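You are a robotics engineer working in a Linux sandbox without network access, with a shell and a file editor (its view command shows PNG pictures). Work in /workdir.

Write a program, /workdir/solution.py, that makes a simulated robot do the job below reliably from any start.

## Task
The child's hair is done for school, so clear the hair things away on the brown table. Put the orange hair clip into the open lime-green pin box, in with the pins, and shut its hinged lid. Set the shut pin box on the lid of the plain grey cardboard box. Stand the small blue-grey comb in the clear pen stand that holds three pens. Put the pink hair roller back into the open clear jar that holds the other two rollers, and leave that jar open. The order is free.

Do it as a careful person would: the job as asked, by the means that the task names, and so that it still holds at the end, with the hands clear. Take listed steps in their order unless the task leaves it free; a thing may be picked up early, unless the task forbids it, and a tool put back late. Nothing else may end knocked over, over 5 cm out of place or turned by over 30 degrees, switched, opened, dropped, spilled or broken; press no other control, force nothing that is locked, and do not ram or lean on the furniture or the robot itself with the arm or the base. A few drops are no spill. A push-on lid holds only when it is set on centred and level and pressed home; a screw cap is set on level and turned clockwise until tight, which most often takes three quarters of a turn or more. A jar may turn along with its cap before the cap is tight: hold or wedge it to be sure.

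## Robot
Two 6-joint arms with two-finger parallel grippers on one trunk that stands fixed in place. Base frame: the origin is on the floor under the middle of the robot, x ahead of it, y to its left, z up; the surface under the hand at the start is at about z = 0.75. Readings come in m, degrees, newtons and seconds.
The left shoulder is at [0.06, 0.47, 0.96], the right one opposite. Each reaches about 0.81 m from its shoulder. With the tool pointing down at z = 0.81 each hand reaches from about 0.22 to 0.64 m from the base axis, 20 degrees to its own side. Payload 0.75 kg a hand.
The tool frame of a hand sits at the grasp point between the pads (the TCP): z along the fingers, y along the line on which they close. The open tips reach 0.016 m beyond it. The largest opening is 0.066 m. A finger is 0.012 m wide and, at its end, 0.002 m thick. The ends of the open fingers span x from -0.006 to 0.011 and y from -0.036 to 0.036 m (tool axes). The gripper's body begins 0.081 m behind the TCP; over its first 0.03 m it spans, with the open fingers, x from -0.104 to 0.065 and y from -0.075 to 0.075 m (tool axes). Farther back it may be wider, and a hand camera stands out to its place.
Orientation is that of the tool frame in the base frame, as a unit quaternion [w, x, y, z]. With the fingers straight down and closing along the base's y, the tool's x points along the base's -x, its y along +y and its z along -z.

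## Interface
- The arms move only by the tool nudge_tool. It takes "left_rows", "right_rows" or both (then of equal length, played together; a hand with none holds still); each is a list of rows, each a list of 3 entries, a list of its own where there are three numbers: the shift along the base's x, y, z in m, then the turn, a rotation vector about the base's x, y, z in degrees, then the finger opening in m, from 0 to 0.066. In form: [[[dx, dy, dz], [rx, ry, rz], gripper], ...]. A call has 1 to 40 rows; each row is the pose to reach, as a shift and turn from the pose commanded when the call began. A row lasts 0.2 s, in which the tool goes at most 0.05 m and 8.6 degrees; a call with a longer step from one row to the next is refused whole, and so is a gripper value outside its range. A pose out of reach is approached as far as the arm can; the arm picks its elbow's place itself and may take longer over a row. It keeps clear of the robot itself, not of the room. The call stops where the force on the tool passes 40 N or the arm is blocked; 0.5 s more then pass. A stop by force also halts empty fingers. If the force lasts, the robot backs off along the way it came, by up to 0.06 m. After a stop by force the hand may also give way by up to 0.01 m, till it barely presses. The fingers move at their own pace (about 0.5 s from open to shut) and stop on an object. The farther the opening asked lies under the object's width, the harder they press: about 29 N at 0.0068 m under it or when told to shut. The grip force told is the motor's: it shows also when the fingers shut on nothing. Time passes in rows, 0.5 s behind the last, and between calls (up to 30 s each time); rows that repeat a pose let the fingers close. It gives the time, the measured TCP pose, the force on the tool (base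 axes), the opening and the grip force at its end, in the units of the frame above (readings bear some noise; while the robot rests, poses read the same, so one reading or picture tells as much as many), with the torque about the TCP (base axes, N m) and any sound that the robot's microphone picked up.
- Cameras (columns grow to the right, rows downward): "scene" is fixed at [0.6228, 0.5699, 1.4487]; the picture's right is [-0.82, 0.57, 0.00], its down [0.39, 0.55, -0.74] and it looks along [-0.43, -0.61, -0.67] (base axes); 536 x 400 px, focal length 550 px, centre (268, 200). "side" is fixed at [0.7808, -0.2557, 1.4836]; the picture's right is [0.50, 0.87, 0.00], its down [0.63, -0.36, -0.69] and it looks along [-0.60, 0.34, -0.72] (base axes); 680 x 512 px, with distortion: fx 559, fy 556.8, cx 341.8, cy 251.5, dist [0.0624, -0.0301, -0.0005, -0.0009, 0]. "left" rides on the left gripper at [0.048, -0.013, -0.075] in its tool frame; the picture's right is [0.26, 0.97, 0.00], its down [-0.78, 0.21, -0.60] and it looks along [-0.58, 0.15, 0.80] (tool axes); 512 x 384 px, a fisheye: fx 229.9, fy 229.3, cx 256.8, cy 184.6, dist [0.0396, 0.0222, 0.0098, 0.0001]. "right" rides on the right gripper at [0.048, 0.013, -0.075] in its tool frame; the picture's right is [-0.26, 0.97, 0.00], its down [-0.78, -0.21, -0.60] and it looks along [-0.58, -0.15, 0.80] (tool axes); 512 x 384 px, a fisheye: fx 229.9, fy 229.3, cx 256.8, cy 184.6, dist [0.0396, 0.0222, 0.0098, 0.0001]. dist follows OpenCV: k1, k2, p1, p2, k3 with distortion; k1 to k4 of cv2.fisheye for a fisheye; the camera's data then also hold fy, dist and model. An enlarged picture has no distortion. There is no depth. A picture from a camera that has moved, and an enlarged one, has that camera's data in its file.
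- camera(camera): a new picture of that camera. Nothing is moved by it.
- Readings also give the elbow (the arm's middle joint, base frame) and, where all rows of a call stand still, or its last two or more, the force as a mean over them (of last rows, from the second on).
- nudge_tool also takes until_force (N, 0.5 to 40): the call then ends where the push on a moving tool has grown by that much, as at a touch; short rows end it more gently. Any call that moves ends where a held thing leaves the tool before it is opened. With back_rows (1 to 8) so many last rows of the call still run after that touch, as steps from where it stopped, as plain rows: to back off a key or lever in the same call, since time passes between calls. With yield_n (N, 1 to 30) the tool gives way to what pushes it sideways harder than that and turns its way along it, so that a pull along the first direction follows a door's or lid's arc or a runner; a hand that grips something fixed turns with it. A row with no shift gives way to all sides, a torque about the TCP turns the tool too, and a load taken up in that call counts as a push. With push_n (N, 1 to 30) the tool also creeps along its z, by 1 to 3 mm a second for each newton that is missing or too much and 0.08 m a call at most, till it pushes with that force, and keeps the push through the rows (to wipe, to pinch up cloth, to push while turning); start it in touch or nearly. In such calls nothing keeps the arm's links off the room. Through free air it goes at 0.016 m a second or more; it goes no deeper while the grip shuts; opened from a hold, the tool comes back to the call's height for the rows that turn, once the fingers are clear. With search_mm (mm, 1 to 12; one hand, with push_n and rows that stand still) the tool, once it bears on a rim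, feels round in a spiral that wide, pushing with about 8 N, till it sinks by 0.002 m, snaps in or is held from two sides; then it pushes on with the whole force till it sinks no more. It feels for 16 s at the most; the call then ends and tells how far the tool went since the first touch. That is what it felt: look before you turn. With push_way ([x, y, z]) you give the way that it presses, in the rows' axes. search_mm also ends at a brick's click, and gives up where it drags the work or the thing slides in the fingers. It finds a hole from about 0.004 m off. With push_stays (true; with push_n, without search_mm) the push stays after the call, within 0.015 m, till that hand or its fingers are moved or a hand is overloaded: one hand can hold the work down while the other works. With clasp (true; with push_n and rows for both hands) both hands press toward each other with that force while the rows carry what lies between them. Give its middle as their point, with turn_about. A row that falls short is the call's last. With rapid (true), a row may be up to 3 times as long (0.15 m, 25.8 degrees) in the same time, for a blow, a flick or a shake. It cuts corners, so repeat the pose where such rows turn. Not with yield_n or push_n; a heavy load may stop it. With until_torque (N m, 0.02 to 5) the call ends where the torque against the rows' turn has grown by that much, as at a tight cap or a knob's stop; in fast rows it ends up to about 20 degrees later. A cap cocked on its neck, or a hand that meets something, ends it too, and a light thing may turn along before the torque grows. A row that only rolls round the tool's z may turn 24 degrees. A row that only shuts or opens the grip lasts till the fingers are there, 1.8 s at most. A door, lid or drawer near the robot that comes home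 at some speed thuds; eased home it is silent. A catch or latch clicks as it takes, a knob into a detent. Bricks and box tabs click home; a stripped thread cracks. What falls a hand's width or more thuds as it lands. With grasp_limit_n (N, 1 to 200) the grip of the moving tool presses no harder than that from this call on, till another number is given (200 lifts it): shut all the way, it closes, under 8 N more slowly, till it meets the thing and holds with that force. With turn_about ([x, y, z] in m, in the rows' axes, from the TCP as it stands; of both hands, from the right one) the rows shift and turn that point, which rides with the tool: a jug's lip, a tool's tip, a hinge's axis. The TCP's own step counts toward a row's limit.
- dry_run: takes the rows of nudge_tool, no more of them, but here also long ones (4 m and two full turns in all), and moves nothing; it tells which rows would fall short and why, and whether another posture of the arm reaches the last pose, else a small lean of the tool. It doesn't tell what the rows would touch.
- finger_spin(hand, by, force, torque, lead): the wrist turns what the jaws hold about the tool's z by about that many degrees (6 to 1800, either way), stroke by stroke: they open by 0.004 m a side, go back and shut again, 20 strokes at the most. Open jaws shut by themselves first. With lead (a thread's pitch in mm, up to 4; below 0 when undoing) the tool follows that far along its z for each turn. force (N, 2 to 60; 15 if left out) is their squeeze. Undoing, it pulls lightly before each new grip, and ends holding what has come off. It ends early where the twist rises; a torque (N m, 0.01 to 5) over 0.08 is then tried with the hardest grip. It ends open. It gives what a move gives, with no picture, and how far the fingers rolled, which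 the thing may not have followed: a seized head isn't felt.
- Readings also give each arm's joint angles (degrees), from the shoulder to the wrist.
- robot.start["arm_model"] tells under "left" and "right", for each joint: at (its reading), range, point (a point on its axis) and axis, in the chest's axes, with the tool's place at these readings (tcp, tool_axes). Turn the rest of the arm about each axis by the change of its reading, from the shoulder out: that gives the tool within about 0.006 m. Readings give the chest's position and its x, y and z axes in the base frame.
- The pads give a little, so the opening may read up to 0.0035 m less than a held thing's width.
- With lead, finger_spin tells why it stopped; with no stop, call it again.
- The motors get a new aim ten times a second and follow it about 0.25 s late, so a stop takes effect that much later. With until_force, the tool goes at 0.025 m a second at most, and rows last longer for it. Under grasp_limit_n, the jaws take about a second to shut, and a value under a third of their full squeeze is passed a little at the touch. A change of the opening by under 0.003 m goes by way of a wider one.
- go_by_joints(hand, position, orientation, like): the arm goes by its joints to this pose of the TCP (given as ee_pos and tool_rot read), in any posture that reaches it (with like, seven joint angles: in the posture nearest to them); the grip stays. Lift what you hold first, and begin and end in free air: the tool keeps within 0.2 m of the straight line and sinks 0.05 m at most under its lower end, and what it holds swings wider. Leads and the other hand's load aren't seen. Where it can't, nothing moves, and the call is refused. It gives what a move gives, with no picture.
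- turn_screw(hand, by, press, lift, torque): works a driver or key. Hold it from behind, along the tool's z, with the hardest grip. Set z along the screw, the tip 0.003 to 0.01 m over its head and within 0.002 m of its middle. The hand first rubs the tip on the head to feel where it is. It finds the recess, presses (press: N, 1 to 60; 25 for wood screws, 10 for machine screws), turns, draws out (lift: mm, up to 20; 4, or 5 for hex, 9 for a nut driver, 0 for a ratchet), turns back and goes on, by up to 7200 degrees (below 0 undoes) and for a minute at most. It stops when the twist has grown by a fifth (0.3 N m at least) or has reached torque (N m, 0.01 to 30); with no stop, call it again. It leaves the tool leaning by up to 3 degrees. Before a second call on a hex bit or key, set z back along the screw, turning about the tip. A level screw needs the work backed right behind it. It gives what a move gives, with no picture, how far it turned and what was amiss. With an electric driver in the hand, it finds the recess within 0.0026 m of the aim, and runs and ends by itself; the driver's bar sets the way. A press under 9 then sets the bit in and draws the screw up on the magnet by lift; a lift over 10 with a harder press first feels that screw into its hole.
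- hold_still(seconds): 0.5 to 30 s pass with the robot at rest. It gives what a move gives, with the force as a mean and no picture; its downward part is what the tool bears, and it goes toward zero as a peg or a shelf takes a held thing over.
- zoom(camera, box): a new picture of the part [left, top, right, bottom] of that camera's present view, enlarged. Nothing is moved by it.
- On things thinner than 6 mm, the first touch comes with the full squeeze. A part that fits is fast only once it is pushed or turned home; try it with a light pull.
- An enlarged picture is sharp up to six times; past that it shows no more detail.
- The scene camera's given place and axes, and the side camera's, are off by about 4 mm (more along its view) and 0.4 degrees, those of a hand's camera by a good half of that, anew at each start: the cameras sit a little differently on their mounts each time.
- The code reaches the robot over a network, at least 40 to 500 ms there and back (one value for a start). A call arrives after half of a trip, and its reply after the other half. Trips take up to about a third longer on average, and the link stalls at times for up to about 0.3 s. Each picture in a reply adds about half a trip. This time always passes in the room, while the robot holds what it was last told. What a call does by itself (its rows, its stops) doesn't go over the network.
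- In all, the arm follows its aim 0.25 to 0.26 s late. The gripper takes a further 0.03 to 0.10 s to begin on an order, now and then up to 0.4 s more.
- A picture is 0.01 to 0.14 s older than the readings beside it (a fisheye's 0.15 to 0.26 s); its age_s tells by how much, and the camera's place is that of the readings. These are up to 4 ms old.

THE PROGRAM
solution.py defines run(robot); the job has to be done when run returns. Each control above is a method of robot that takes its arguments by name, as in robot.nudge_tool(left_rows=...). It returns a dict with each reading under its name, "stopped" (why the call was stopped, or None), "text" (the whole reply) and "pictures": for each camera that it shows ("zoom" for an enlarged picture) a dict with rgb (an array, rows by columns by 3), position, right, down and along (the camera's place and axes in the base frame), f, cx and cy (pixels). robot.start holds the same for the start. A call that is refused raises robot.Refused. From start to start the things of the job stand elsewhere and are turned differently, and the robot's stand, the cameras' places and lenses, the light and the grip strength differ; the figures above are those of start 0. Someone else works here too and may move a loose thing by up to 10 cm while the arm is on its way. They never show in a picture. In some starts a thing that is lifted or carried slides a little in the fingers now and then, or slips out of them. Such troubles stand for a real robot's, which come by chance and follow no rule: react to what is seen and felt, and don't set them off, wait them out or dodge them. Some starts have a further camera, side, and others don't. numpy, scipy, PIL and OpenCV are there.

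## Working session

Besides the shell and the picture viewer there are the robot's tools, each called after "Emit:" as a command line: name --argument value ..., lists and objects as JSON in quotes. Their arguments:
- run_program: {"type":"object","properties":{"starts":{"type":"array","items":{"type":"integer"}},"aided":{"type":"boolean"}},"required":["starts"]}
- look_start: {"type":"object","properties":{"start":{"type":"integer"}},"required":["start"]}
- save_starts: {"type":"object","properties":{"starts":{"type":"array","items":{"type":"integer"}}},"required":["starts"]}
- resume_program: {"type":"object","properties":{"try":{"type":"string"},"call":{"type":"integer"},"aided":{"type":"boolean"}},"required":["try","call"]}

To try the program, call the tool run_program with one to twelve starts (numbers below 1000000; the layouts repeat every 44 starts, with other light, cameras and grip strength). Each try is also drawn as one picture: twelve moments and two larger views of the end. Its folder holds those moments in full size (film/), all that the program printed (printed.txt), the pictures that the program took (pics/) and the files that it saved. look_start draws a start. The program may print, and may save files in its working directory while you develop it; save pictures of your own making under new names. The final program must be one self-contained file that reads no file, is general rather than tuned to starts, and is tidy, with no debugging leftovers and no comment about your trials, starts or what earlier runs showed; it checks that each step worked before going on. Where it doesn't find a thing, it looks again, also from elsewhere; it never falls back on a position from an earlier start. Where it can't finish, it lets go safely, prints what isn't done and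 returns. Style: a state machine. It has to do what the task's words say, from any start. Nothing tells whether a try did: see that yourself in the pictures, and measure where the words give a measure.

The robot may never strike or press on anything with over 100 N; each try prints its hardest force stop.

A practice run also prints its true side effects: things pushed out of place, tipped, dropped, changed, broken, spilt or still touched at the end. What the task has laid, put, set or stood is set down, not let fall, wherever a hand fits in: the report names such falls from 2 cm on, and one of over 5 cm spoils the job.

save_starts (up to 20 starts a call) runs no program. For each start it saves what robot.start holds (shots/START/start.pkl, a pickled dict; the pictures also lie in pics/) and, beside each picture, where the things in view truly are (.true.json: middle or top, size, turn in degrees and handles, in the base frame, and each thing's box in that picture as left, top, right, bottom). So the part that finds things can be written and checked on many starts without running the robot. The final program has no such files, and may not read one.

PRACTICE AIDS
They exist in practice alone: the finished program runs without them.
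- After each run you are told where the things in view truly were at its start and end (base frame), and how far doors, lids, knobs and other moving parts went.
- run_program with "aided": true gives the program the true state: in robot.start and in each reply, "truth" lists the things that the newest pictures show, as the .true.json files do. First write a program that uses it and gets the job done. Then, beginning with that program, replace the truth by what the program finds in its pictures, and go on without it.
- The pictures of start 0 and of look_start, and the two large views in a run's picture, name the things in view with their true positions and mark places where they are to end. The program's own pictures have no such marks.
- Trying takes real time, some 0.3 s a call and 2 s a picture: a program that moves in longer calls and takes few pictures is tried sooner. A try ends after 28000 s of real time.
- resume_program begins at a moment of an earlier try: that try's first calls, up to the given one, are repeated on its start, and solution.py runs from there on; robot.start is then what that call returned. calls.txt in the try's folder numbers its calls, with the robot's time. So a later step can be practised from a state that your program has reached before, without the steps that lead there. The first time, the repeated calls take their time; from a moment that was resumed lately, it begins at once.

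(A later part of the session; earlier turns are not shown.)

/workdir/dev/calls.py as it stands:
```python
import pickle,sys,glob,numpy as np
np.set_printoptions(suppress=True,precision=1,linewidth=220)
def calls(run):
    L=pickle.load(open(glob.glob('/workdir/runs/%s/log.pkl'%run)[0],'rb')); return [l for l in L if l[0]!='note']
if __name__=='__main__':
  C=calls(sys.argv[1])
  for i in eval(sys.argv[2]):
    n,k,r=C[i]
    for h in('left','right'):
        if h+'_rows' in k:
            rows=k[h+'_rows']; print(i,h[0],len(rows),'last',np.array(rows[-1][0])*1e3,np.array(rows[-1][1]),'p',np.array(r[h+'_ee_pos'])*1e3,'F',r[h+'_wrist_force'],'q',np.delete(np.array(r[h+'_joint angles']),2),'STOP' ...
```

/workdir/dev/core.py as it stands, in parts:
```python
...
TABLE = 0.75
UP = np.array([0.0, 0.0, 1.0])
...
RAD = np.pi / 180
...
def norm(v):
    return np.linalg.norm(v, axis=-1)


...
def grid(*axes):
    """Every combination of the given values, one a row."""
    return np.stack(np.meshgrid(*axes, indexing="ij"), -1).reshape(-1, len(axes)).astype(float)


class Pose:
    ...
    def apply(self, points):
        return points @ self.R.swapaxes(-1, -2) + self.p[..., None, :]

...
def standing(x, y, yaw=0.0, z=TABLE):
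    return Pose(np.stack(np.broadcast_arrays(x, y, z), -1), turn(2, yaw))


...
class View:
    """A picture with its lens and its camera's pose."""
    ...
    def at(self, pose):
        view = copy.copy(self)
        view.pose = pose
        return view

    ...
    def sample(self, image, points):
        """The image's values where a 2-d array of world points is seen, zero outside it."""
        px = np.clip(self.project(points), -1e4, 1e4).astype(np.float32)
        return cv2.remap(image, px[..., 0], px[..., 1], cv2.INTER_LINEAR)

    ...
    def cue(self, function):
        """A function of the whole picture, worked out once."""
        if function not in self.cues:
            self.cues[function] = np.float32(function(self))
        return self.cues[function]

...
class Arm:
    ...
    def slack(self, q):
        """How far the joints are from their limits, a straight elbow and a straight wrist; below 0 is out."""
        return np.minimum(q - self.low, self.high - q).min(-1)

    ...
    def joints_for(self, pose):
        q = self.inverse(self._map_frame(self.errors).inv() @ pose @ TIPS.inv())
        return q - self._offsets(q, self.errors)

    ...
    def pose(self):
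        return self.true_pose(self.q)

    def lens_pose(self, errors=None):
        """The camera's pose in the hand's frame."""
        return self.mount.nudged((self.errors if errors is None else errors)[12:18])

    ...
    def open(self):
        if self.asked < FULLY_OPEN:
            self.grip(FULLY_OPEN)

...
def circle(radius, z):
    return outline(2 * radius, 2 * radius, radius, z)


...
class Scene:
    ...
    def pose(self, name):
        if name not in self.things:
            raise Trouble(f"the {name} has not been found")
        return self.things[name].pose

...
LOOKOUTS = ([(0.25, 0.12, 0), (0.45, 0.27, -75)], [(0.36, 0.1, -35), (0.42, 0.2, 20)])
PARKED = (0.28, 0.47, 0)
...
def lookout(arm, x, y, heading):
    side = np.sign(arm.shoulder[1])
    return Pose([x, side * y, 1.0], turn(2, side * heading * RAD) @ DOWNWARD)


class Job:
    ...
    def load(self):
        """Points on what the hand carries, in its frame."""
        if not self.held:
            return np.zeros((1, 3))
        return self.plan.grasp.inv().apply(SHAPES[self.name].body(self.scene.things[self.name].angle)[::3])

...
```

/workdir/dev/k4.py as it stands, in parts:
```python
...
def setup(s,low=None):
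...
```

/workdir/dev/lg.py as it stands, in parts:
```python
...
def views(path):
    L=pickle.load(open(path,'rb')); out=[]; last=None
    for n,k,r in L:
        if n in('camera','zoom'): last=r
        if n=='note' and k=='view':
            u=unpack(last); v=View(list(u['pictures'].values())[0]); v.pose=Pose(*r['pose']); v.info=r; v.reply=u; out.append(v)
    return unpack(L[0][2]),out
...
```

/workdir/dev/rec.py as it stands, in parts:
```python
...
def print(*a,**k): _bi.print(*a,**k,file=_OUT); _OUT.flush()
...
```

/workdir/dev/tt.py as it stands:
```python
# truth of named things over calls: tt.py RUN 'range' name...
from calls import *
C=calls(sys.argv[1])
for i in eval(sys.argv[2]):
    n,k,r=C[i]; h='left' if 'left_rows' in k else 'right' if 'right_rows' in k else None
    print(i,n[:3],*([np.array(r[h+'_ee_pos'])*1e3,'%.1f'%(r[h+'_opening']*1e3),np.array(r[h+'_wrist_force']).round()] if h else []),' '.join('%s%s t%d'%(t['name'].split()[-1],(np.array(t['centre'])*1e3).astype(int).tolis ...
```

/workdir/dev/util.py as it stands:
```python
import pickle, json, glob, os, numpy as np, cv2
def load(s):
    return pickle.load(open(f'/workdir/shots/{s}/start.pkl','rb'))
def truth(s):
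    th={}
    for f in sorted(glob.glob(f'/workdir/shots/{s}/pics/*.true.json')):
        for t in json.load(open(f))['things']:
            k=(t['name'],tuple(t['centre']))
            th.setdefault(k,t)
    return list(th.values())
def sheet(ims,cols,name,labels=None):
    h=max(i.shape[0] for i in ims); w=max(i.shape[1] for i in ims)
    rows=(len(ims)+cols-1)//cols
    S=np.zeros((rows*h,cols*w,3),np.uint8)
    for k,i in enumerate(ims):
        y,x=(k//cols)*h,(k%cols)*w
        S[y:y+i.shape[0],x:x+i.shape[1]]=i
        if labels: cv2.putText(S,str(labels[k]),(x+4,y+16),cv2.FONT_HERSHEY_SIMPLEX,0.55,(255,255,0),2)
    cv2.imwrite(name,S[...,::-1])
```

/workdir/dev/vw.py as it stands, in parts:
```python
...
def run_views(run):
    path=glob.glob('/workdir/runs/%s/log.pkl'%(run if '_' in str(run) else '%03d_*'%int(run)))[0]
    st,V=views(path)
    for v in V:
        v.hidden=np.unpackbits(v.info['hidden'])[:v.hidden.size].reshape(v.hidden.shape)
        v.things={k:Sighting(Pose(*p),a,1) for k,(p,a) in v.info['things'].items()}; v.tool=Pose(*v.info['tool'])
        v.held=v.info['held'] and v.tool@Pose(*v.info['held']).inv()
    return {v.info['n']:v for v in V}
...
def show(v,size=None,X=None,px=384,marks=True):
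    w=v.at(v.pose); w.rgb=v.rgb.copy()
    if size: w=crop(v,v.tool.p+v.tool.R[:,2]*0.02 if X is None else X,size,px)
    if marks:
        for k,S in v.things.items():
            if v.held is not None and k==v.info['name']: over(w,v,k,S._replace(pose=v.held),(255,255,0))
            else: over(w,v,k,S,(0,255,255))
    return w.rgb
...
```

View /workdir/runs/032_start10/film.png

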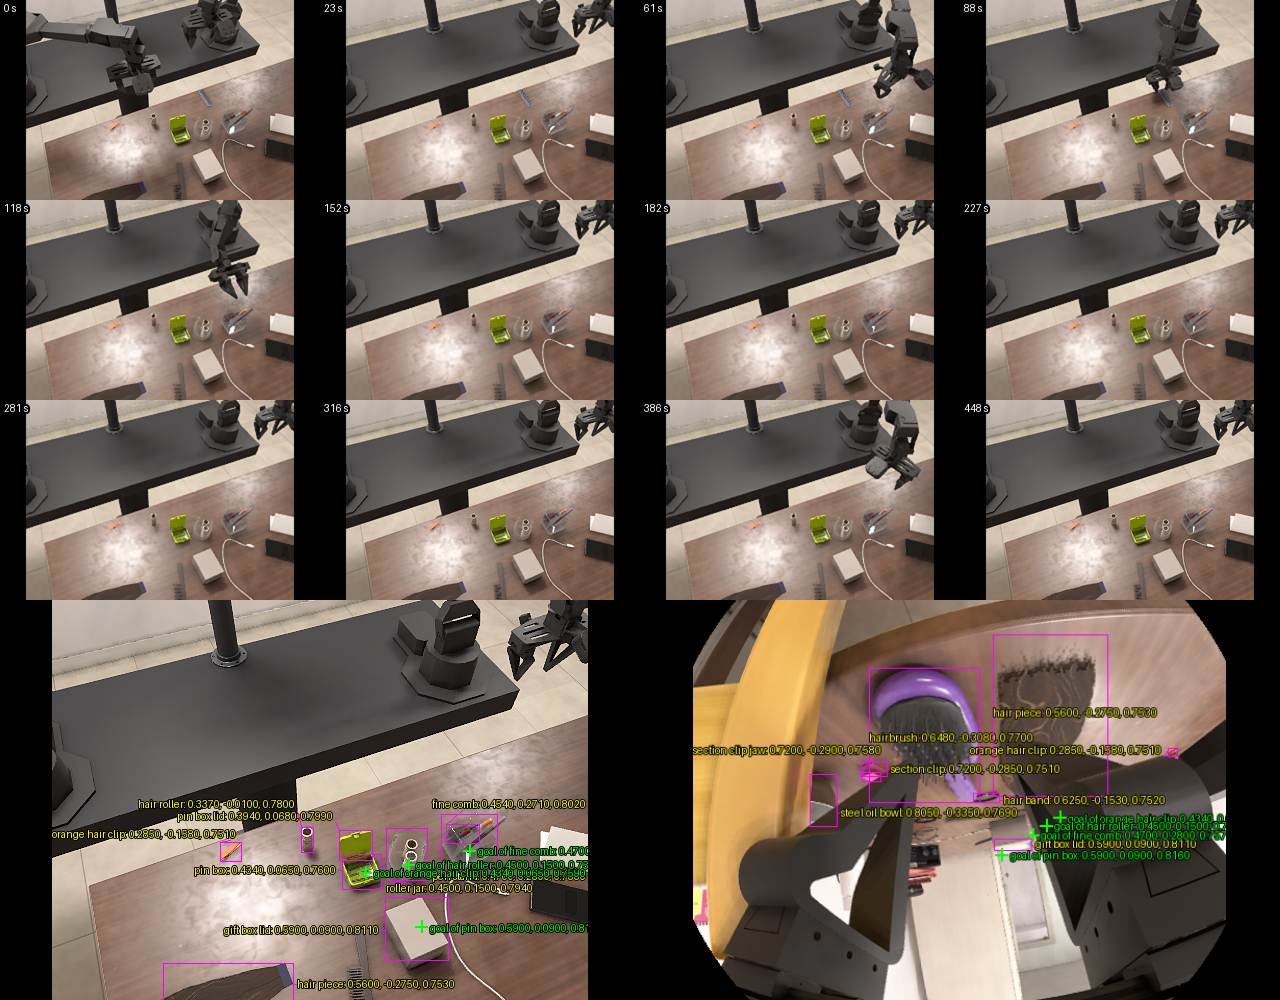

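```bash
cd /workdir/dev; cat lg.py; sed -n 1,140p ../src/20_view.py; cat > v2.py <<'EOF'
# v2.py RUN x y z size [calls]: raw crops of the survey views about a point
from vw import *
if __name__=='__main__':
  ims=[];lab=[]
  for spec in sys.argv[1:]:
    run,x,y,z,size=spec.split(','); V=run_views(run); X=np.array([float(x),float(y),float(z)])
    for n in sorted(V)[:6]:
        ims.append(show(V[n],float(size),X,px=200,marks=False)); lab.append('%s #%d'%(run[-2:],n))
  sheet(ims,6,'../v/a.png',lab)
EOF
python3 v2.py 032_start10,0.334,-0.018,0.79,0.1 032_start35,0.363,-0.01,0.79,0.1 032_start38,0.379,-0.003,0.79,0.1 032_start10,0.282,-0.166,0.755,0.1 032_start22,0.228,-0.109,0.755,0.1
```

```text
import pickle,sys,numpy as np,cv2
from core import *
from util import sheet
np.set_printoptions(suppress=True,precision=2,linewidth=220)
def unpack(r):
    r=dict(r); r['pictures']={c:{**p,'rgb':cv2.imdecode(p['rgb'],1)} for c,p in r['pictures'].items()}; return r
def views(path):
    L=pickle.load(open(path,'rb')); out=[]; last=None
    for n,k,r in L:
        if n in('camera','zoom'): last=r
        if n=='note' and k=='view':
            u=unpack(last); v=View(list(u['pictures'].values())[0]); v.pose=Pose(*r['pose']); v.info=r; v.reply=u; out.append(v)
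    return unpack(L[0][2]),out
SETS=(0,3,4,5,9,14,20,27)
def dataset(s):
    tr,D=pickle.load(open(f'/workdir/v/set{s}.pkl','rb')); V=[]
    for d in D:
        v=View({**d['pic'],'rgb':cv2.imdecode(d['pic']['rgb'],1)}); v.pose=Pose(*d['pose']); v.info=d['info']; v.truth=d['truth']
        v.hidden=np.unpackbits(d['hidden'])[:v.hidden.size].reshape(v.hidden.shape); V.append(v)
    from util import truth
    T={}
    for t in truth(s):
        n=t['name']
        if n=='hair roller' and t['foot_top_z'][0]>0.752: n='jar roller'
        T.setdefault(n,[]).append(t)
    return T,V
def crop(v,X,size,px=320):
    """virtual pinhole crop looking at X, size metres across; returns image and the virtual view"""
    X=np.asarray(X,float); z=unit(X-v.pose.p); x=unit(np.cross(v.pose.R[:,1],z)); R=np.stack([x,np.cross(z,x),z],1); d=norm(X-v.pose.p)
    g=(np.arange(px)-px/2+0.5)*size/px; P=X+g[None,:,None]*R[:,0]+g[:,None,None]*R[:,1]
    w=View(dict(rgb=np.zeros((px,px,3),np.uint8),position=v.pose.p,right=R[:,0],down=R[:,1],along=R[:,2],f=d*px/size,cx=px/2,cy=px/2))
    pp=v.project(P).astype(np.float32); w.rgb=cv2.remap(v.rgb,pp[...,0],pp[...,1],cv2.INTER_CUBIC); w.P=P
    return w
def dots(w,pts,col=(255,255,0)):
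    for p in w.project(pts):
        if np.abs(p).max()<2000: cv2.circle(w.rgb,tuple(np.int32(p*16).tolist()),10,col,-1,cv2.LINE_AA,4)
NAMES={'pin box':'pin box','clip':'orange hair clip','comb':'fine comb','grey box':'gift box lid','roller':'hair roller','jar':'roller jar','stand':'pen stand'}
def true_pose(T,n):
    t=T[NAMES[n]][0]; yaw=t['yaw']*RAD+{'comb':np.pi/2,'grey box':np.pi/2}.get(n,0)
    return standing(*t['centre'][:2],yaw)
# ---------------------------------------------------------------- pictures

class View:
    """A picture with its lens and its camera's pose."""

    def __init__(self, picture):
        self.rgb = picture["rgb"]
        u, _, vt = np.linalg.svd(np.array([picture[k] for k in ("right", "down", "along")], float).T)
        self.pose = Pose(picture["position"], u @ vt)
        self.f = np.array([picture["f"], picture.get("fy", picture["f"])], float)
        self.c = np.array([picture["cx"], picture["cy"]], float) - 0.5
        self.lens = picture.get("model")
        self.k = np.array(picture.get("dist", ()), float)
        self.hidden = np.zeros(self.rgb.shape[:2], np.uint8)
        self.wood = None
        self.cues = {}

    def at(self, pose):
        view = copy.copy(self)
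        view.pose = pose
        return view

    def pixels(self, X):
        """Pixels of points given in the camera's frame."""
        if self.lens == "fisheye":
            r = np.hypot(X[..., 0], X[..., 1]) + 1e-12
            t = np.minimum(np.arctan2(r, X[..., 2]), 1.6)
            u = X[..., :2] * (t * np.polyval(np.r_[self.k[::-1], 1], t * t) / r)[..., None]
        else:
            u = X[..., :2] / np.maximum(X[..., 2:], 1e-4)
            if self.lens:
                k1, k2, p1, p2, k3 = self.k
                x, y = np.clip(u[..., 0], -1.2, 1.2), np.clip(u[..., 1], -1.2, 1.2)
                r2 = x * x + y * y
                g = 1 + r2 * (k1 + r2 * (k2 + r2 * k3))
                u = np.stack([x * g + 2 * p1 * x * y + p2 * (r2 + 2 * x * x),
                              y * g + p1 * (r2 + 2 * y * y) + 2 * p2 * x * y], -1)
        return u * self.f + self.c

    def project(self, points):
        return self.pixels((points - self.pose.p) @ self.pose.R)

    def sample(self, image, points):
        """The image's values where a 2-d array of world points is seen, zero outside it."""
        px = np.clip(self.project(points), -1e4, 1e4).astype(np.float32)
        return cv2.remap(image, px[..., 0], px[..., 1], cv2.INTER_LINEAR)

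    def hide(self, points):
        """Marks the outline of these points as covered."""
        px = self.project(points[(points - self.pose.p) @ self.pose.R[:, 2] > 0.002])
        if len(px) > 2:
            cv2.fillConvexPoly(self.hidden, cv2.convexHull(np.int32(np.clip(px, -3000, 3000))), 1)
        self.cues.pop(View.shown, None)

    def find_wood(self):
        """The table's typical colour in this picture, against which all colours are judged."""
        spots = grid(np.arange(0.25, 0.7, 0.006), np.arange(-0.3, 0.4, 0.006), [TABLE]).reshape(75, -1, 3)
        colours = self.sample(blur(self.rgb, 1) * (1 - self.hidden[..., None]), spots).reshape(-1, 3)
        colours = np.float32(colours[colours.min(1) > 25])
        self.wood = np.float32([125, 97, 82])
        if len(colours) > 50:
            by_redness = colours[np.argsort(colours[:, 0] / colours[:, 1])]
            self.wood = np.median(by_redness[int(0.55 * len(colours)):int(0.85 * len(colours))], 0)

    def relative(self, smooth=0.6):
        """Red, green and blue, each relative to the table's."""
        if self.wood is None:
            self.find_wood()
        return (blur(self.rgb.astype(np.float32), smooth) + 1) / self.wood

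    def tones(self, smooth=0.6):
        """Log brightness, red over green and green over blue."""
        L = np.log(self.relative(smooth))
        return L.mean(-1), L[..., 0] - L[..., 1], L[..., 1] - L[..., 2]

    def shown(self):
        return 1 - cv2.dilate(self.hidden, np.ones((3, 3), np.uint8))

    def cue(self, function):
        """A function of the whole picture, worked out once."""
        if function not in self.cues:
            self.cues[function] = np.float32(function(self))
        return self.cues[function]

    def bare(self):
        """Pixels that look like the bare table."""
        light, rg, gb = self.tones()
        return (light > -0.55) & (light < 0.45) & (rg > -0.16) & (rg < 0.22) & (np.abs(gb) < 0.15) & (self.hidden == 0)


class TableMap:
    """A top view of the table's wood grain; matching a picture to it tells where its camera truly is."""

    ORIGIN = np.array([0.1, -0.55])
    SHAPE = (850, 1200)
    CELL = 0.001

    def __init__(self):
        self.total = np.zeros(self.SHAPE, np.float32)
        self.weight = np.zeros(self.SHAPE, np.float32)
        self.grain = np.zeros(self.SHAPE, np.float32)
        self.top = np.zeros(self.SHAPE, np.uint8)
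        self.random = np.random.default_rng(0)

    def _window(self, view):
        height = view.pose.p[2] - TABLE
        middle = view.pose.p[:2] + view.pose.R[:2, 2] * height
        reach = min(0.1 + 1.2 * height, 0.3 + 0.15 * height)
        low, high = (np.clip((middle + s * reach - self.ORIGIN) / self.CELL, lo, np.array(self.SHAPE) - 60 + lo)
                     .astype(int) // 2 * 2 for s, lo in ((-1, 0), (1, 60)))
        return slice(low[0], high[0]), slice(low[1], high[1])

    @staticmethod
    def _texture(view):
        bare = cv2.erode(view.bare().astype(np.uint8), np.ones((3, 3), np.uint8), borderValue=0)
        grey = np.log(view.rgb.astype(np.float32) @ np.float32([0.4, 0.45, 0.15]) + 5)
        return np.dstack([grey, bare.astype(np.float32)])

    def _flatten(self, view, texture, window):
        """The picture's grain on the map's cells: band-passed, of even contrast, with its weight."""
        xs, ys = (self.ORIGIN[i] + self.CELL * np.arange(window[i].start, window[i].stop) for i in (0, 1))
        points = grid(xs, ys, [TABLE]).reshape(len(xs), len(ys), 3)
        grey, bare = view.sample(texture, points).transpose(2, 0, 1)
        footprint = ((points - view.pose.p) ** 2).sum(-1) / (view.pose.p[2] - TABLE) / view.f[0]
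        mask = ((bare > 0.99) & (footprint < 0.004)).astype(np.float32)
        wide = blur(mask, 5)
        grain = blur(grey * mask, 1) / (blur(mask, 1) + 1e-4) - blur(grey * mask, 5) / (wide + 1e-4)
        mask *= wide > 0.5
        contrast = np.sqrt(blur(grain * grain * mask, 7.5) / (blur(mask, 7.5) + 1e-4) + 0.008 ** 2)
        weight = (mask / (1 + (footprint / 0.0018) ** 2)).astype(np.float32)
        return (np.clip(grain / contrast, -3, 3) * mask).astype(np.float32), weight, points

    def add(self, view):
        grain, weight, points = self._flatten(view, self._texture(view), tuple(slice(0, n) for n in self.SHAPE))
        brown = view.sample(np.float32(view.bare() & (view.tones(1.5)[1] > -0.07)), points) > 0.9
        brown = cv2.morphologyEx(np.uint8(brown & (weight > 0)), cv2.MORPH_OPEN, np.ones((13, 13), np.uint8))
        _, labels, stats, _ = cv2.connectedComponentsWithStats(brown)
        if len(stats) < 2:
            return
        large = np.isin(labels, 1 + np.flatnonzero(stats[1:, 4] > 0.25 * stats[1:, 4].max()))
```

View /workdir/v/a.png

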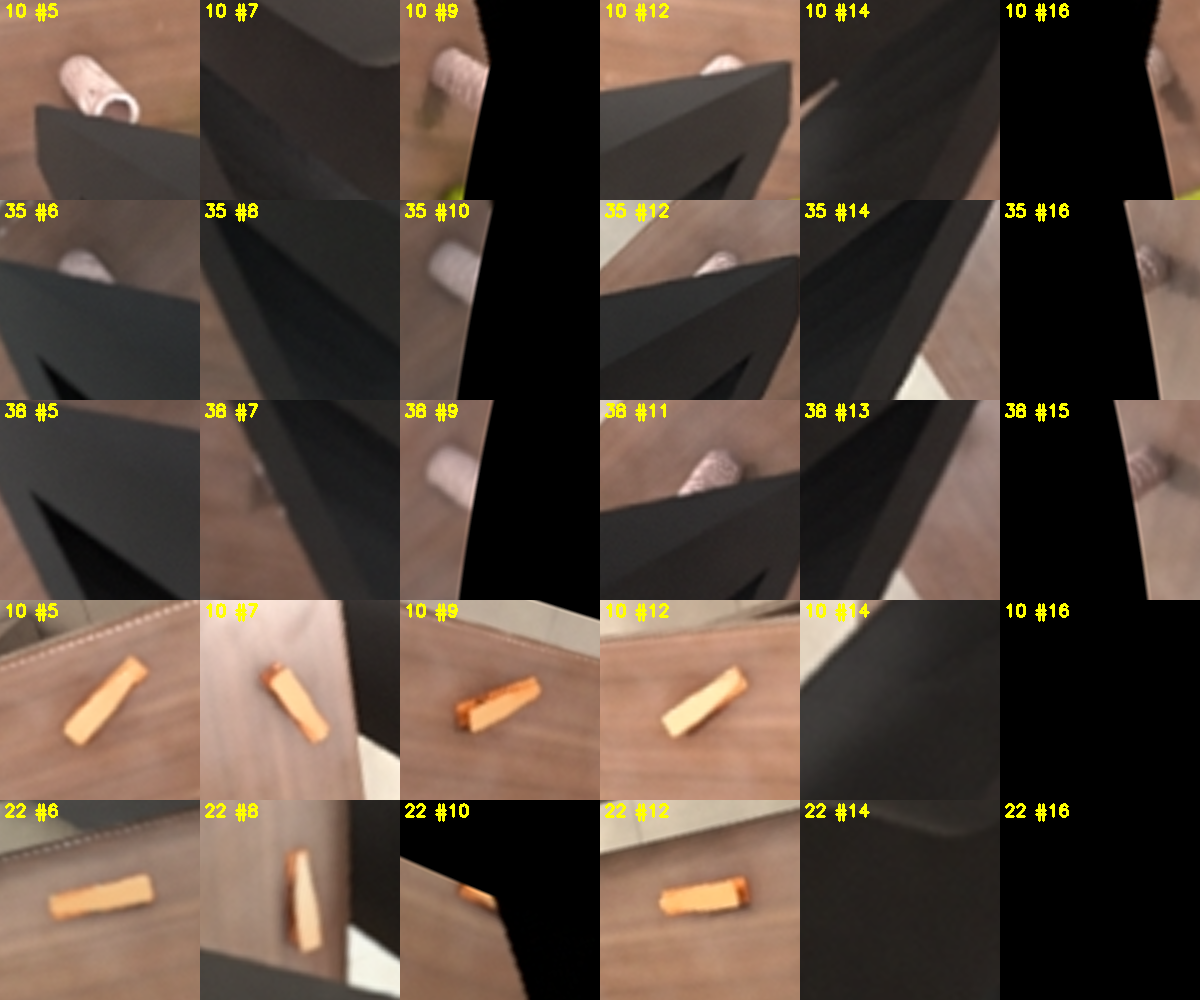

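```bash
cd /workdir/dev; python3 calls.py 032_start22 'range(64,75)' | cut -c1-170; python3 tt.py 032_start22 'range(66,76)' 'fine comb' | cut -c1-150; python3 calls.py 032_start22 'range(130,141)' | cut -c1-170;  python3 calls.py 032_start8 'range(70,79)' | cut -c1-170; grep -A12 "plan comb" ../runs/032_start22/out.txt | head -14 | cut -c1-150
```

```text
64 l 3 last [ -0.7   0.6 -16.3] [ 0.1  0.3 -0.2] p [286.5 200.2 777. ] F [1.5, -1.8, 6.2] q [  46.2   25.6  114.6    9.1   46.9 -138. ] 
65 l 2 last [ 5.9 -4.3 -7.3] [-0.6 -0.3  0.5] p [289.3 196.6 767.5] F [-8.8, 7.6, 6.2] q [  46.2   27.8  113.3    9.3   46.5 -138.4] 
66 l 1 last [-6.1  6.5 -6.2] [0.3 0.4 0.2] p [289.7 196.4 767.5] F [7.7, -7.6, 14.4] q [  46.1   27.4  114.     9.9   45.4 -138.6] 
67 l 1 last [-3.5  2.  -7. ] [ 0.6  0.2 -0.7] p [289.8 196.4 767.4] F [6.7, -7.2, 28.2] q [  46.1   27.2  114.3    9.9   44.9 -138.6] 
68 l 3 last [0. 0. 0.] [0 0 0] p [289.6 199.5 767.3] F [4.0, -0.2, 29.6] q [  46.    27.   114.8    9.4   44.6 -138.3] 
69 l 3 last [0. 0. 0.] [0 0 0] p [289.7 203.8 767.2] F [2.4, -1.4, 1.8] q [  45.5   27.   114.9    9.2   45.2 -138.3] STOP
70 l 3 last [0. 0. 0.] [0 0 0] p [289.8 203.4 767.3] F [-1.0, 1.2, -0.1] q [  45.5   27.   114.9    9.2   45.2 -138.3] 
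72 l 6 last [ 4.5 -3.3 39.3] [-0.9 -1.1  0.1] p [291.5 202.7 797. ] F [2.2, -1.2, -8.8] q [  45.4   22.7  114.4    8.5   49.6 -137.6] 
74 l 36 last [105.8  32.6 177.6] [  2.5 -78.    4.9] p [295.4 201.3 865.9] F [-0.1, -0.5, 5.8] q [  45.2   14.2  110.9    7.3   61.  -135.7] STOP
66 nud [289.7 196.4 767.5] 47.5 [ 8. -8. 14.] comb[251,200,751]t90 []
67 nud [289.8 196.4 767.4] 47.7 [ 7. -7. 28.] comb[251,200,751]t90 
68 nud [289.6 199.5 767.3] 41.5 [ 4. -0. 30.] comb[251,200,751]t90 
69 nud [289.7 203.8 767.2] 30.2 [ 2. -1.  2.] comb[251,203,751]t90 
70 nud [289.8 203.4 767.3] 28.1 [-1.  1. -0.] comb[250,203,752]t90 
71 cam comb[250,203,752]t90 
72 nud [291.5 202.7 797. ] 28.1 [ 2. -1. -9.] comb[252,203,781]t90 
73 cam comb[252,203,781]t90 
74 nud [295.4 201.3 865.9] 0.1 [-0. -0.  6.] comb[267,203,751]t90 
75 nud [295.2 201.5 865.5] 0.1 [ 0. -1.  6.] comb[267,203,751]t90 
130 l 3 last [ -3.1   3.5 -19.5] [ 0.4  0.7 -0.1] p [303.1 197.4 775.8] F [1.8, -2.2, 5.7] q [  46.5   26.   113.7    4.6   44.3 -139.4] 
131 l 2 last [ 2.4  1.  -7.2] [-0.2 -0.3  1. ] p [304.3 198.5 768.5] F [0.0, -0.4, 5.5] q [  46.3   26.9  114.1    4.6   42.7 -139. ] 
132 l 1 last [ 3.  -6.1 -1.5] [-0.4 -0.7 -0.7] p [304.9 197.4 766.9] F [-12.7, 12.9, 12.7] q [  46.3   27.2  113.9    4.6   42.4 -138.7] 
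133 l 1 last [-0.7 -0.2 -5.3] [ 0.1  0.  -0.9] p [305.  197.1 766.7] F [-14.2, 15.2, 25.2] q [  46.4   27.3  113.8    4.7   42.5 -138.7] 
134 l 3 last [0. 0. 0.] [0 0 0] p [305.1 197.1 766.7] F [-13.8, 15.9, 25.5] q [  46.4   27.4  113.7    4.4   42.7 -138.6] 
135 l 3 last [0. 0. 0.] [0 0 0] p [305.1 197.1 766.8] F [1.4, -0.9, 1.2] q [  46.4   27.4  113.7    4.5   42.8 -138.8] STOP
136 l 3 last [0. 0. 0.] [0 0 0] p [305.3 197.6 766.8] F [1.0, -0.4, 1.3] q [  46.4   27.4  113.7    4.4   42.8 -138.7] 
138 l 6 last [ 4.7 -2.5 39.7] [-0.8 -1.   0.2] p [306.  198.  796.1] F [-0.4, -0.3, -10.0] q [  46.3   23.3  113.     3.8   47.8 -137.8] 
140 l 36 last [ 93.2  37.7 157.9] [  0.6 -76.2   8.3] p [306.5 197.4 799.3] F [-0.8, 0.6, 2.7] q [  46.3   22.8  112.9    3.8   48.1 -137.8] STOP
70 l 3 last [  1.4   1.6 -18.4] [ 0.  -0.1  0.6] p [287.8 105.  775.3] F [2.9, -3.0, 5.2] q [  54.9   35.9   94.8    8.3   55.9 -127.9] 
71 l 2 last [ 3.  -5.6 -5.1] [-0.7  0.1  0.1] p [286.6 103.8 767.4] F [-8.6, 12.2, 5.5] q [  54.9   37.1   94.5    9.    55.3 -128.5] 
72 l 1 last [ 1.8  0.4 -4. ] [ 0.2 -0.3  0.3] p [287.1 102.6 766.7] F [-13.8, 17.2, 12.3] q [  54.8   37.3   94.3    9.1   55.3 -128.6] 
73 l 1 last [-2.4  5.5 -8.9] [0.8 0.3 0. ] p [287.3 101.  766.8] F [1.2, -4.2, 22.4] q [  54.9   37.2   94.4    9.1   54.7 -127.8] 
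74 l 3 last [0. 0. 0.] [0 0 0] p [287.3 101.1 766.8] F [-1.5, -0.9, 23.1] q [  54.9   37.1   94.6    9.1   54.5 -127.7] 
75 l 3 last [0. 0. 0.] [0 0 0] p [287.6 103.  766.9] F [-3.0, 3.9, 0.1] q [  54.8   37.1   94.6    9.1   54.8 -127.9] STOP
76 l 3 last [0. 0. 0.] [0 0 0] p [288.3 102.4 766.4] F [5.6, -8.2, 1.8] q [  54.8   37.1   94.6    9.    54.5 -127.9] 
78 l 6 last [ 2.4 -3.1 40.4] [-1.1 -1.4 -0. ] p [288.3 104.5 793.6] F [1.5, -0.8, -9.5] q [  54.9   33.7   94.5    8.    58.3 -126.7] 
  plan comb comb -> stand left 3.6 (286,201,1) tilt 10 az 180 cam dn => (404,222,107) tilt 70 az -0 cam up
== pick comb call 56
  look 59 True 0.52
  follow comb #59  [-0.5  0.6] 0.1° q0.40 
  look 63 True 0.46
  follow comb #63  [-0.5  0.8] -0.3° q0.47 
  lowered #67 err [ 2.8 -2.7  3.9] 1.0°
   !! stopped 69 stopped in row 3 (left hand): the force on the tool passed its limit at 43  e115
   >> #68-69 fine comb [0. 3. 0.] yaw -90.0 -87.0 tilt 90
  grip #70 28.1 z 4.8
  look 71 False 0.36
== deliver comb call 72
  look 73 True 0.47
--
```

```bash
cd /workdir/dev; cat > fz.py <<'EOF'
from calls import *
import os
rows={}
for d in sorted(glob.glob('/workdir/runs/03[12]_*')):
    L=pickle.load(open(d+'/log.pkl','rb')); seq=[]; st=None
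    for n,k,r in L:
        if n=='note':
            if k=='state': st=r; seq=[]
            continue
        if n=='camera': seq=[]
        if n=='nudge_tool' and st and st['name'] in('pick','deliver'):
            h='left' if 'left_rows' in k else 'right'
            if 'grasp_limit_n' in k:
                if len(seq)>=3 and seq[-1][0]<seq[0][0]: rows.setdefault((st['name'],st['thing'],st['holder'] if st['name']=='deliver' else ''),[]).append((d[-9:],seq[-5:],r[h+'_joint angles'][3]))
                seq=[]
            else: seq.append((r[h+'_ee_pos'][2],r[h+'_wrist_force'][2]))
for key,R in sorted(rows.items(),key=str):
    print(key,' ; '.join('e%.0f '%e+','.join('%.0f'%f for z,f in s) for d,s,e in R[:22]))
EOF
python3 fz.py
```

```text
('deliver', 'clip', 'pin box') e57 5,4,2 ; e56 4,8,3 ; e48 4,5,3 ; e85 5,4,4 ; e60 5,5,4 ; e61 5,5,5 ; e69 6,5,3 ; e63 4,5,4 ; e62 5,5,3 ; e57 4,4,4 ; e65 7,5,5 ; e62 5,5,5 ; e98 6,6,4
('deliver', 'comb', 'stand') e75 6,5,5,6,4 ; e106 4,5,6,5,5 ; e88 6,6,3,5,5 ; e74 5,3,3,5,5 ; e80 6,5,6,6,6 ; e92 5,6,7,7,7 ; e89 4,6,5,7,6 ; e97 5,5,6,7,4 ; e137 7,6,6,6,6 ; e90 5,6,7,6,4 ; e134 6,7,6,8,8 ; e109 5,4,6,5,5 ; e98 4,6,6,4,5 ; e96 5,6,5,6,4 ; e88 5,5,5,6,6 ; e114 5,6,5,6,4
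('deliver', 'comb', None) e71 5,5,9 ; e91 5,6,5
('deliver', 'pin box', 'grey box') e59 5,1,6,10 ; e57 3,6,9,10 ; e49 4,5,4,7,8 ; e67 6,6,6,7,10 ; e52 6,5,2,9,4 ; e63 5,4,6,9 ; e58 6,5,4,6,7 ; e59 5,6,7,8 ; e62 4,5,6,8,9 ; e64 6,2,5,9,10 ; e56 6,5,3,3,7 ; e58 3,2,-5,4,9
('deliver', 'pin box', None) e89 7,5,7 ; e83 5,6,5,8 ; e64 5,4,8 ; e64 5,3,10 ; e63 5,4,7 ; e62 5,5,5 ; e68 5,5,3 ; e69 5,4,5 ; e64 6,3,8 ; e71 4,2,8 ; e70 6,4,6 ; e63 5,4,2,-3 ; e62 5,5,3 ; e70 6,4,5 ; e60 5,4,4 ; e86 5,6,6 ; e87 5,7,5 ; e89 5,5,5 ; e54 6,3,-4 ; e64 5,5,4 ; e84 6,5,5 ; e106 6,6,6
('deliver', 'roller', 'jar') e74 6,7,7,4,5 ; e103 6,6,5,6,7 ; e69 7,6,6,5,4 ; e58 3,3,6 ; e56 4,3,2 ; e71 6,6,5,7,6 ; e70 6,6,6,4,4 ; e88 6,6,5,6,2 ; e88 5,6,6,6,2 ; e87 6,6,6,6,3 ; e69 4,5,6,6,6 ; e84 6,6,6,3,7 ; e101 6,6,5,5,5 ; e82 5,7,7,6,5 ; e88 3,4,6,6,6 ; e83 -0,6,3,6,3 ; e66 6,6,5,6,5
('deliver', 'roller', None) e90 6,6,4 ; e86 5,6,8 ; e58 5,2,6 ; e65 5,6,1 ; e72 6,5,4 ; e86 7,6,1 ; e73 3,6,5,6,11 ; e83 5,5,6
('pick', 'clip', '') e58 5,4,5,8 ; e65 4,4,5,10 ; e46 5,6,5 ; e59 5,5,7,11 ; e56 5,5,4,4,8 ; e58 5,3,4,8 ; e52 4,5,6,7 ; e55 4,5,7 ; e45 3,7,7,7,12 ; e45 5,4,5,10 ; e56 4,5,4,8,12 ; e65 5,4,7,9 ; e62 6,5,6,9 ; e76 6,5,8,11
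('pick', 'comb', '') e68 3,7,4,12 ; e110 5,5,11,22 ; e79 5,5,6,10 ; e78 6,3,11,10 ; e79 6,5,7,15 ; e64 5,4,9,15 ; e58 4,5,8,14 ; e108 6,5,8,20 ; e56 2,4,8,14 ; e82 6,4,6,12 ; e96 6,6,12,16 ; e83 5,5,10,12 ; e97 4,5,8,12 ; e134 6,6,12,27 ; e79 5,4,9,14 ; e115 6,6,14,28 ; e114 6,6,13,25 ; e114 5,5,13,20 ; e114 6,6,11,19 ; e84 5,5,6,8 ; e98 4,5,4,14 ; e98 5,4,8,16
('pick', 'pin box', '') e42 3,5,5 ; e50 4,5,4 ; e56 5,4,5 ; e85 5,6,5 ; e47 4,4,-5 ; e63 5,6,4 ; e64 6,4,4 ; e64 4,3,6 ; e69 6,4,3 ; e69 4,5,5 ; e63 6,4,5 ; e70 5,3,5 ; e70 6,5,4 ; e63 5,4,4 ; e62 6,5,5 ; e69 3,4,3 ; e54 4,4,5 ; e68 5,5,4 ; e42 3,3,3,-5 ; e60 5,5,5 ; e51 6,6,5 ; e111 6,7,7
('pick', 'roller', '') e66 2,5,3 ; e58 2,5,4 ; e48 4,5,2 ; e64 6,5,4 ; e58 6,5,2 ; e62 2,5,2 ; e58 3,5,3 ; e59 3,4,3 ; e55 5,5,3 ; e84 5,5,6 ; e54 4,5,2 ; e50 6,6,2 ; e51 4,6,3 ; e66 6,6,5 ; e82 5,5,2 ; e63 3,5,3,6,4 ; e57 5,4,3 ; e87 4,5,5 ; e88 4,5,6 ; e83 5,6,3 ; e57 5,5,2,-5 ; e58 2,5,3,-6
```

```bash
cd /workdir/dev; cat > cv.py <<'EOF'
from vw import *
from k4 import setup
job=setup(10); V=run_views('032_start10'); hv={}
for v in V.values():
    if v.info['opening']>0.06: hv.setdefault(v.info['hand'],v)
P=grid(np.arange(0.2,0.72,0.015),np.arange(-0.33,0.36,0.015),[0.0]); n=len(P)
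P=P[(P[:,0]<0.62)|(P[:,1]<0.2)]
def cover(arm,spot):
    H=lookout(arm,*spot); q=arm.joints_for(H)
    if arm.slack(q)<5*RAD or q[2]<52*RAD: return None
    v=hv[arm.name].at(H@arm.lens_pose()); sh=np.float32(1-cv2.dilate(v.hidden,np.ones((9,9),np.uint8)))
    s=np.min([v.sample(sh,(P+(TABLE+z)*UP)[None])[0] for z in(0.0,0.06)],0)
    d=norm(P+TABLE*UP-v.pose.p); h=v.pose.p[2]-TABLE
    return s*(h/d)**2.5
def show_(S):
    c=sum(cover(a,s) for a in job.arms for s in S); return 'min %.2f p2 %.2f p10 %.2f mean %.2f'%(c.min(),*np.percentile(c,[2,10]),c.mean()),P[c.argmin()]
if __name__=='__main__':
    for S in LOOKOUTS: print(S,*show_(list(S)+[PARKED]))
    C={}
    for s in grid(np.arange(0.2,0.56,0.04),np.arange(0.0,0.33,0.04),np.arange(-120,121,15)):
        s=tuple(np.round(s,2).tolist()); c=[cover(a,s) for a in job.arms]
        if c[0] is not None and c[1] is not None: C[s]=c[0]+c[1]
    K=list(C); M=np.array([C[k] for k in K]); base=sum(cover(a,PARKED) for a in job.arms); print(len(K))
    def f(c): return -(1/(c+0.25)**2).mean(-1)
    rng=np.random.default_rng(0)
    for m in(2,3,4):
        res=[]
        for t in range(12):
            I=list(rng.integers(len(K),size=m))
            for it in range(4):
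                for j in range(m): I[j]=f(base+M[I].sum(0)-M[I[j]]+M).argmax()
            res.append((round(f(base+M[I].sum(0)),3),tuple(sorted(I))))
        for sc,I in sorted(set(res))[::-1][:4]: print(m,sc,[K[i] for i in I],*show_([K[i] for i in I]+[PARKED]))
EOF
python3 cv.py
```

```text
[(0.25, 0.12, 0), (0.45, 0.27, -75)] min 0.00 p2 0.00 p10 0.67 mean 1.37 [ 0.34 -0.01  0.  ]
[(0.36, 0.1, -35), (0.42, 0.2, 20)] min 0.00 p2 0.00 p10 0.45 mean 1.33 [ 0.2  -0.33  0.  ]
945
2 -0.464 [(0.28, 0.04, -15.0), (0.48, 0.28, -105.0)] min 0.22 p2 0.53 p10 0.83 mean 1.53 [0.59 0.18 0.  ]
2 -0.464 [(0.28, 0.04, -30.0), (0.48, 0.24, -90.0)] min 0.34 p2 0.49 p10 0.80 mean 1.53 [0.2  0.35 0.  ]
2 -0.475 [(0.36, 0.12, -45.0), (0.44, 0.24, -105.0)] min 0.14 p2 0.60 p10 0.75 mean 1.57 [0.2  0.35 0.  ]
2 -0.481 [(0.36, 0.08, -45.0), (0.4, 0.28, -120.0)] min 0.21 p2 0.52 p10 0.72 mean 1.51 [ 0.71 -0.27  0.  ]
3 -0.207 [(0.28, 0.08, -15.0), (0.4, 0.24, -105.0), (0.52, 0.28, -90.0)] min 0.68 p2 1.10 p10 1.39 mean 2.20 [ 0.71 -0.3   0.  ]
3 -0.209 [(0.28, 0.04, -15.0), (0.44, 0.28, -105.0), (0.48, 0.24, -75.0)] min 0.60 p2 1.12 p10 1.37 mean 2.18 [0.2  0.35 0.  ]
3 -0.231 [(0.28, 0.28, -105.0), (0.4, 0.12, -45.0), (0.48, 0.2, -90.0)] min 0.56 p2 0.87 p10 1.34 mean 2.11 [0.71 0.09 0.  ]
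3 -0.235 [(0.36, 0.08, -45.0), (0.36, 0.24, -45.0), (0.4, 0.24, -105.0)] min 0.60 p2 0.89 p10 1.25 mean 2.18 [ 0.71 -0.32  0.  ]
4 -0.123 [(0.28, 0.04, -15.0), (0.44, 0.2, -120.0), (0.48, 0.24, -75.0), (0.48, 0.28, -105.0)] min 0.75 p2 1.41 p10 1.90 mean 2.91 [0.2  0.35 0.  ]
4 -0.124 [(0.28, 0.08, -15.0), (0.4, 0.24, -105.0), (0.44, 0.16, -75.0), (0.52, 0.28, -90.0)] min 0.76 p2 1.45 p10 1.85 mean 2.91 [0.4  0.35 0.  ]
4 -0.124 [(0.28, 0.04, -15.0), (0.4, 0.2, -120.0), (0.48, 0.28, -105.0), (0.52, 0.28, -90.0)] min 1.18 p2 1.43 p10 1.93 mean 2.88 [0.71 0.12 0.  ]
4 -0.126 [(0.28, 0.04, -15.0), (0.44, 0.24, -105.0), (0.44, 0.28, -120.0), (0.48, 0.2, -75.0)] min 0.72 p2 1.34 p10 1.78 mean 2.92 [0.2  0.35 0.  ]
```

```bash
cd /workdir/dev; cat > cc.py <<'EOF'
from vw import *
import pickle
out=[]
for d in sorted(glob.glob('/workdir/runs/03[12]_*')):
    run=d.split('/')[-1]; V=run_views(run); st,_=views(d+'/log.pkl')
    S=[v.things for v in V.values() if len(v.things)>=5][0]
    tr={t['name']:t for t in st['truth']}
    if 'orange hair clip' not in tr: continue
    off=np.mean([S[k].pose.p[:2]-tr[n]['centre'][:2] for k,n in(('jar','roller jar'),('pin box','pin box')) if n in tr],0)
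    t=tr['orange hair clip']; pose=S['clip'].pose if 'clip' in S else standing(*(np.array(t['centre'][:2])+off),t['yaw']*RAD)
    top=pose.apply(np.array([[x,0,0.0075-x*0.19] for x in np.linspace(-0.012,0.012,7)]))[None]; s=run[4:]+' q%.2f'%(S['clip'].quality if 'clip' in S else 0)
    ring=pose.apply(circle(0.04,0))[None]; s=run[4:]
    for n in sorted(V)[:6]:
        v=V[n]
        if v.sample(v.cue(View.shown),top).min()<1 or (v.pose.p[2]-TABLE)/norm(v.pose.p-pose.p)<0.7: continue
        T=[np.median(v.sample(c,top)) for c in v.cue(View.tones)]
        s+=' | %s l%.2f rg%.2f gb%.2f o%.2f'%(np.median(v.sample(v.rgb,top)[0],0).astype(int),*T,np.median(v.sample(v.cue(orangeness),top)))
    print(s.replace('0.','.')[:200])
EOF
python3 cc.py
```

```text
start1 | [131  87  68] l-.01 rg.04 gb.02 o.00 | [241 133  60] l.38 rg.24 gb.54 o.76
start17 | [235 174 111] l.42 rg.02 gb.24 o.00 | [213 146  83] l.42 rg.11 gb.37 o.26
start18 | [230 142  75] l.33 rg.23 gb.48 o.66
start19 | [222 112  48] l.17 rg.36 gb.61 o.99
start24
start3 | [255 187 105] l.41 rg.03 gb.37 o.00 | [249 135  57] l.25 rg.31 gb.65 o.94
start30 | [235 149  79] l.36 rg.18 gb.45 o.51 | [211 109  43] l.02 rg.38 gb.72 o.96
start38 | [228 148  87] l.41 rg.18 gb.45 o.53 | [253 178 127] l.54 rg.10 gb.22 o.27
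start10 | [255 212 155] l.52 rg-.12 gb.13 o.00 | [255 214 158] l.56 rg-.12 gb.10 o.00 | [252 184 120] l.43 rg.01 gb.22 o.00 | [255 236 183] l.47 rg-.20 gb.06 o.00
start18 | [231 140  73] l.31 rg.25 gb.49 o.71
start22 | [242 190 131] l.42 rg-.00 gb.17 o.00 | [247 219 181] l.65 rg-.13 gb-.01 o.00 | [255 201 129] l.39 rg-.03 gb.25 o.00
start35
start38 | [230 149  86] l.42 rg.19 gb.43 o.56 | [254 183 130] l.54 rg.10 gb.21 o.24
start6 | [218 115  53] l.25 rg.37 gb.57 o1.10
start7
start8 | [221 114  52] l.05 rg.33 gb.50 o.75 | [255 151  73] l.45 rg.20 gb.45 o.62
```

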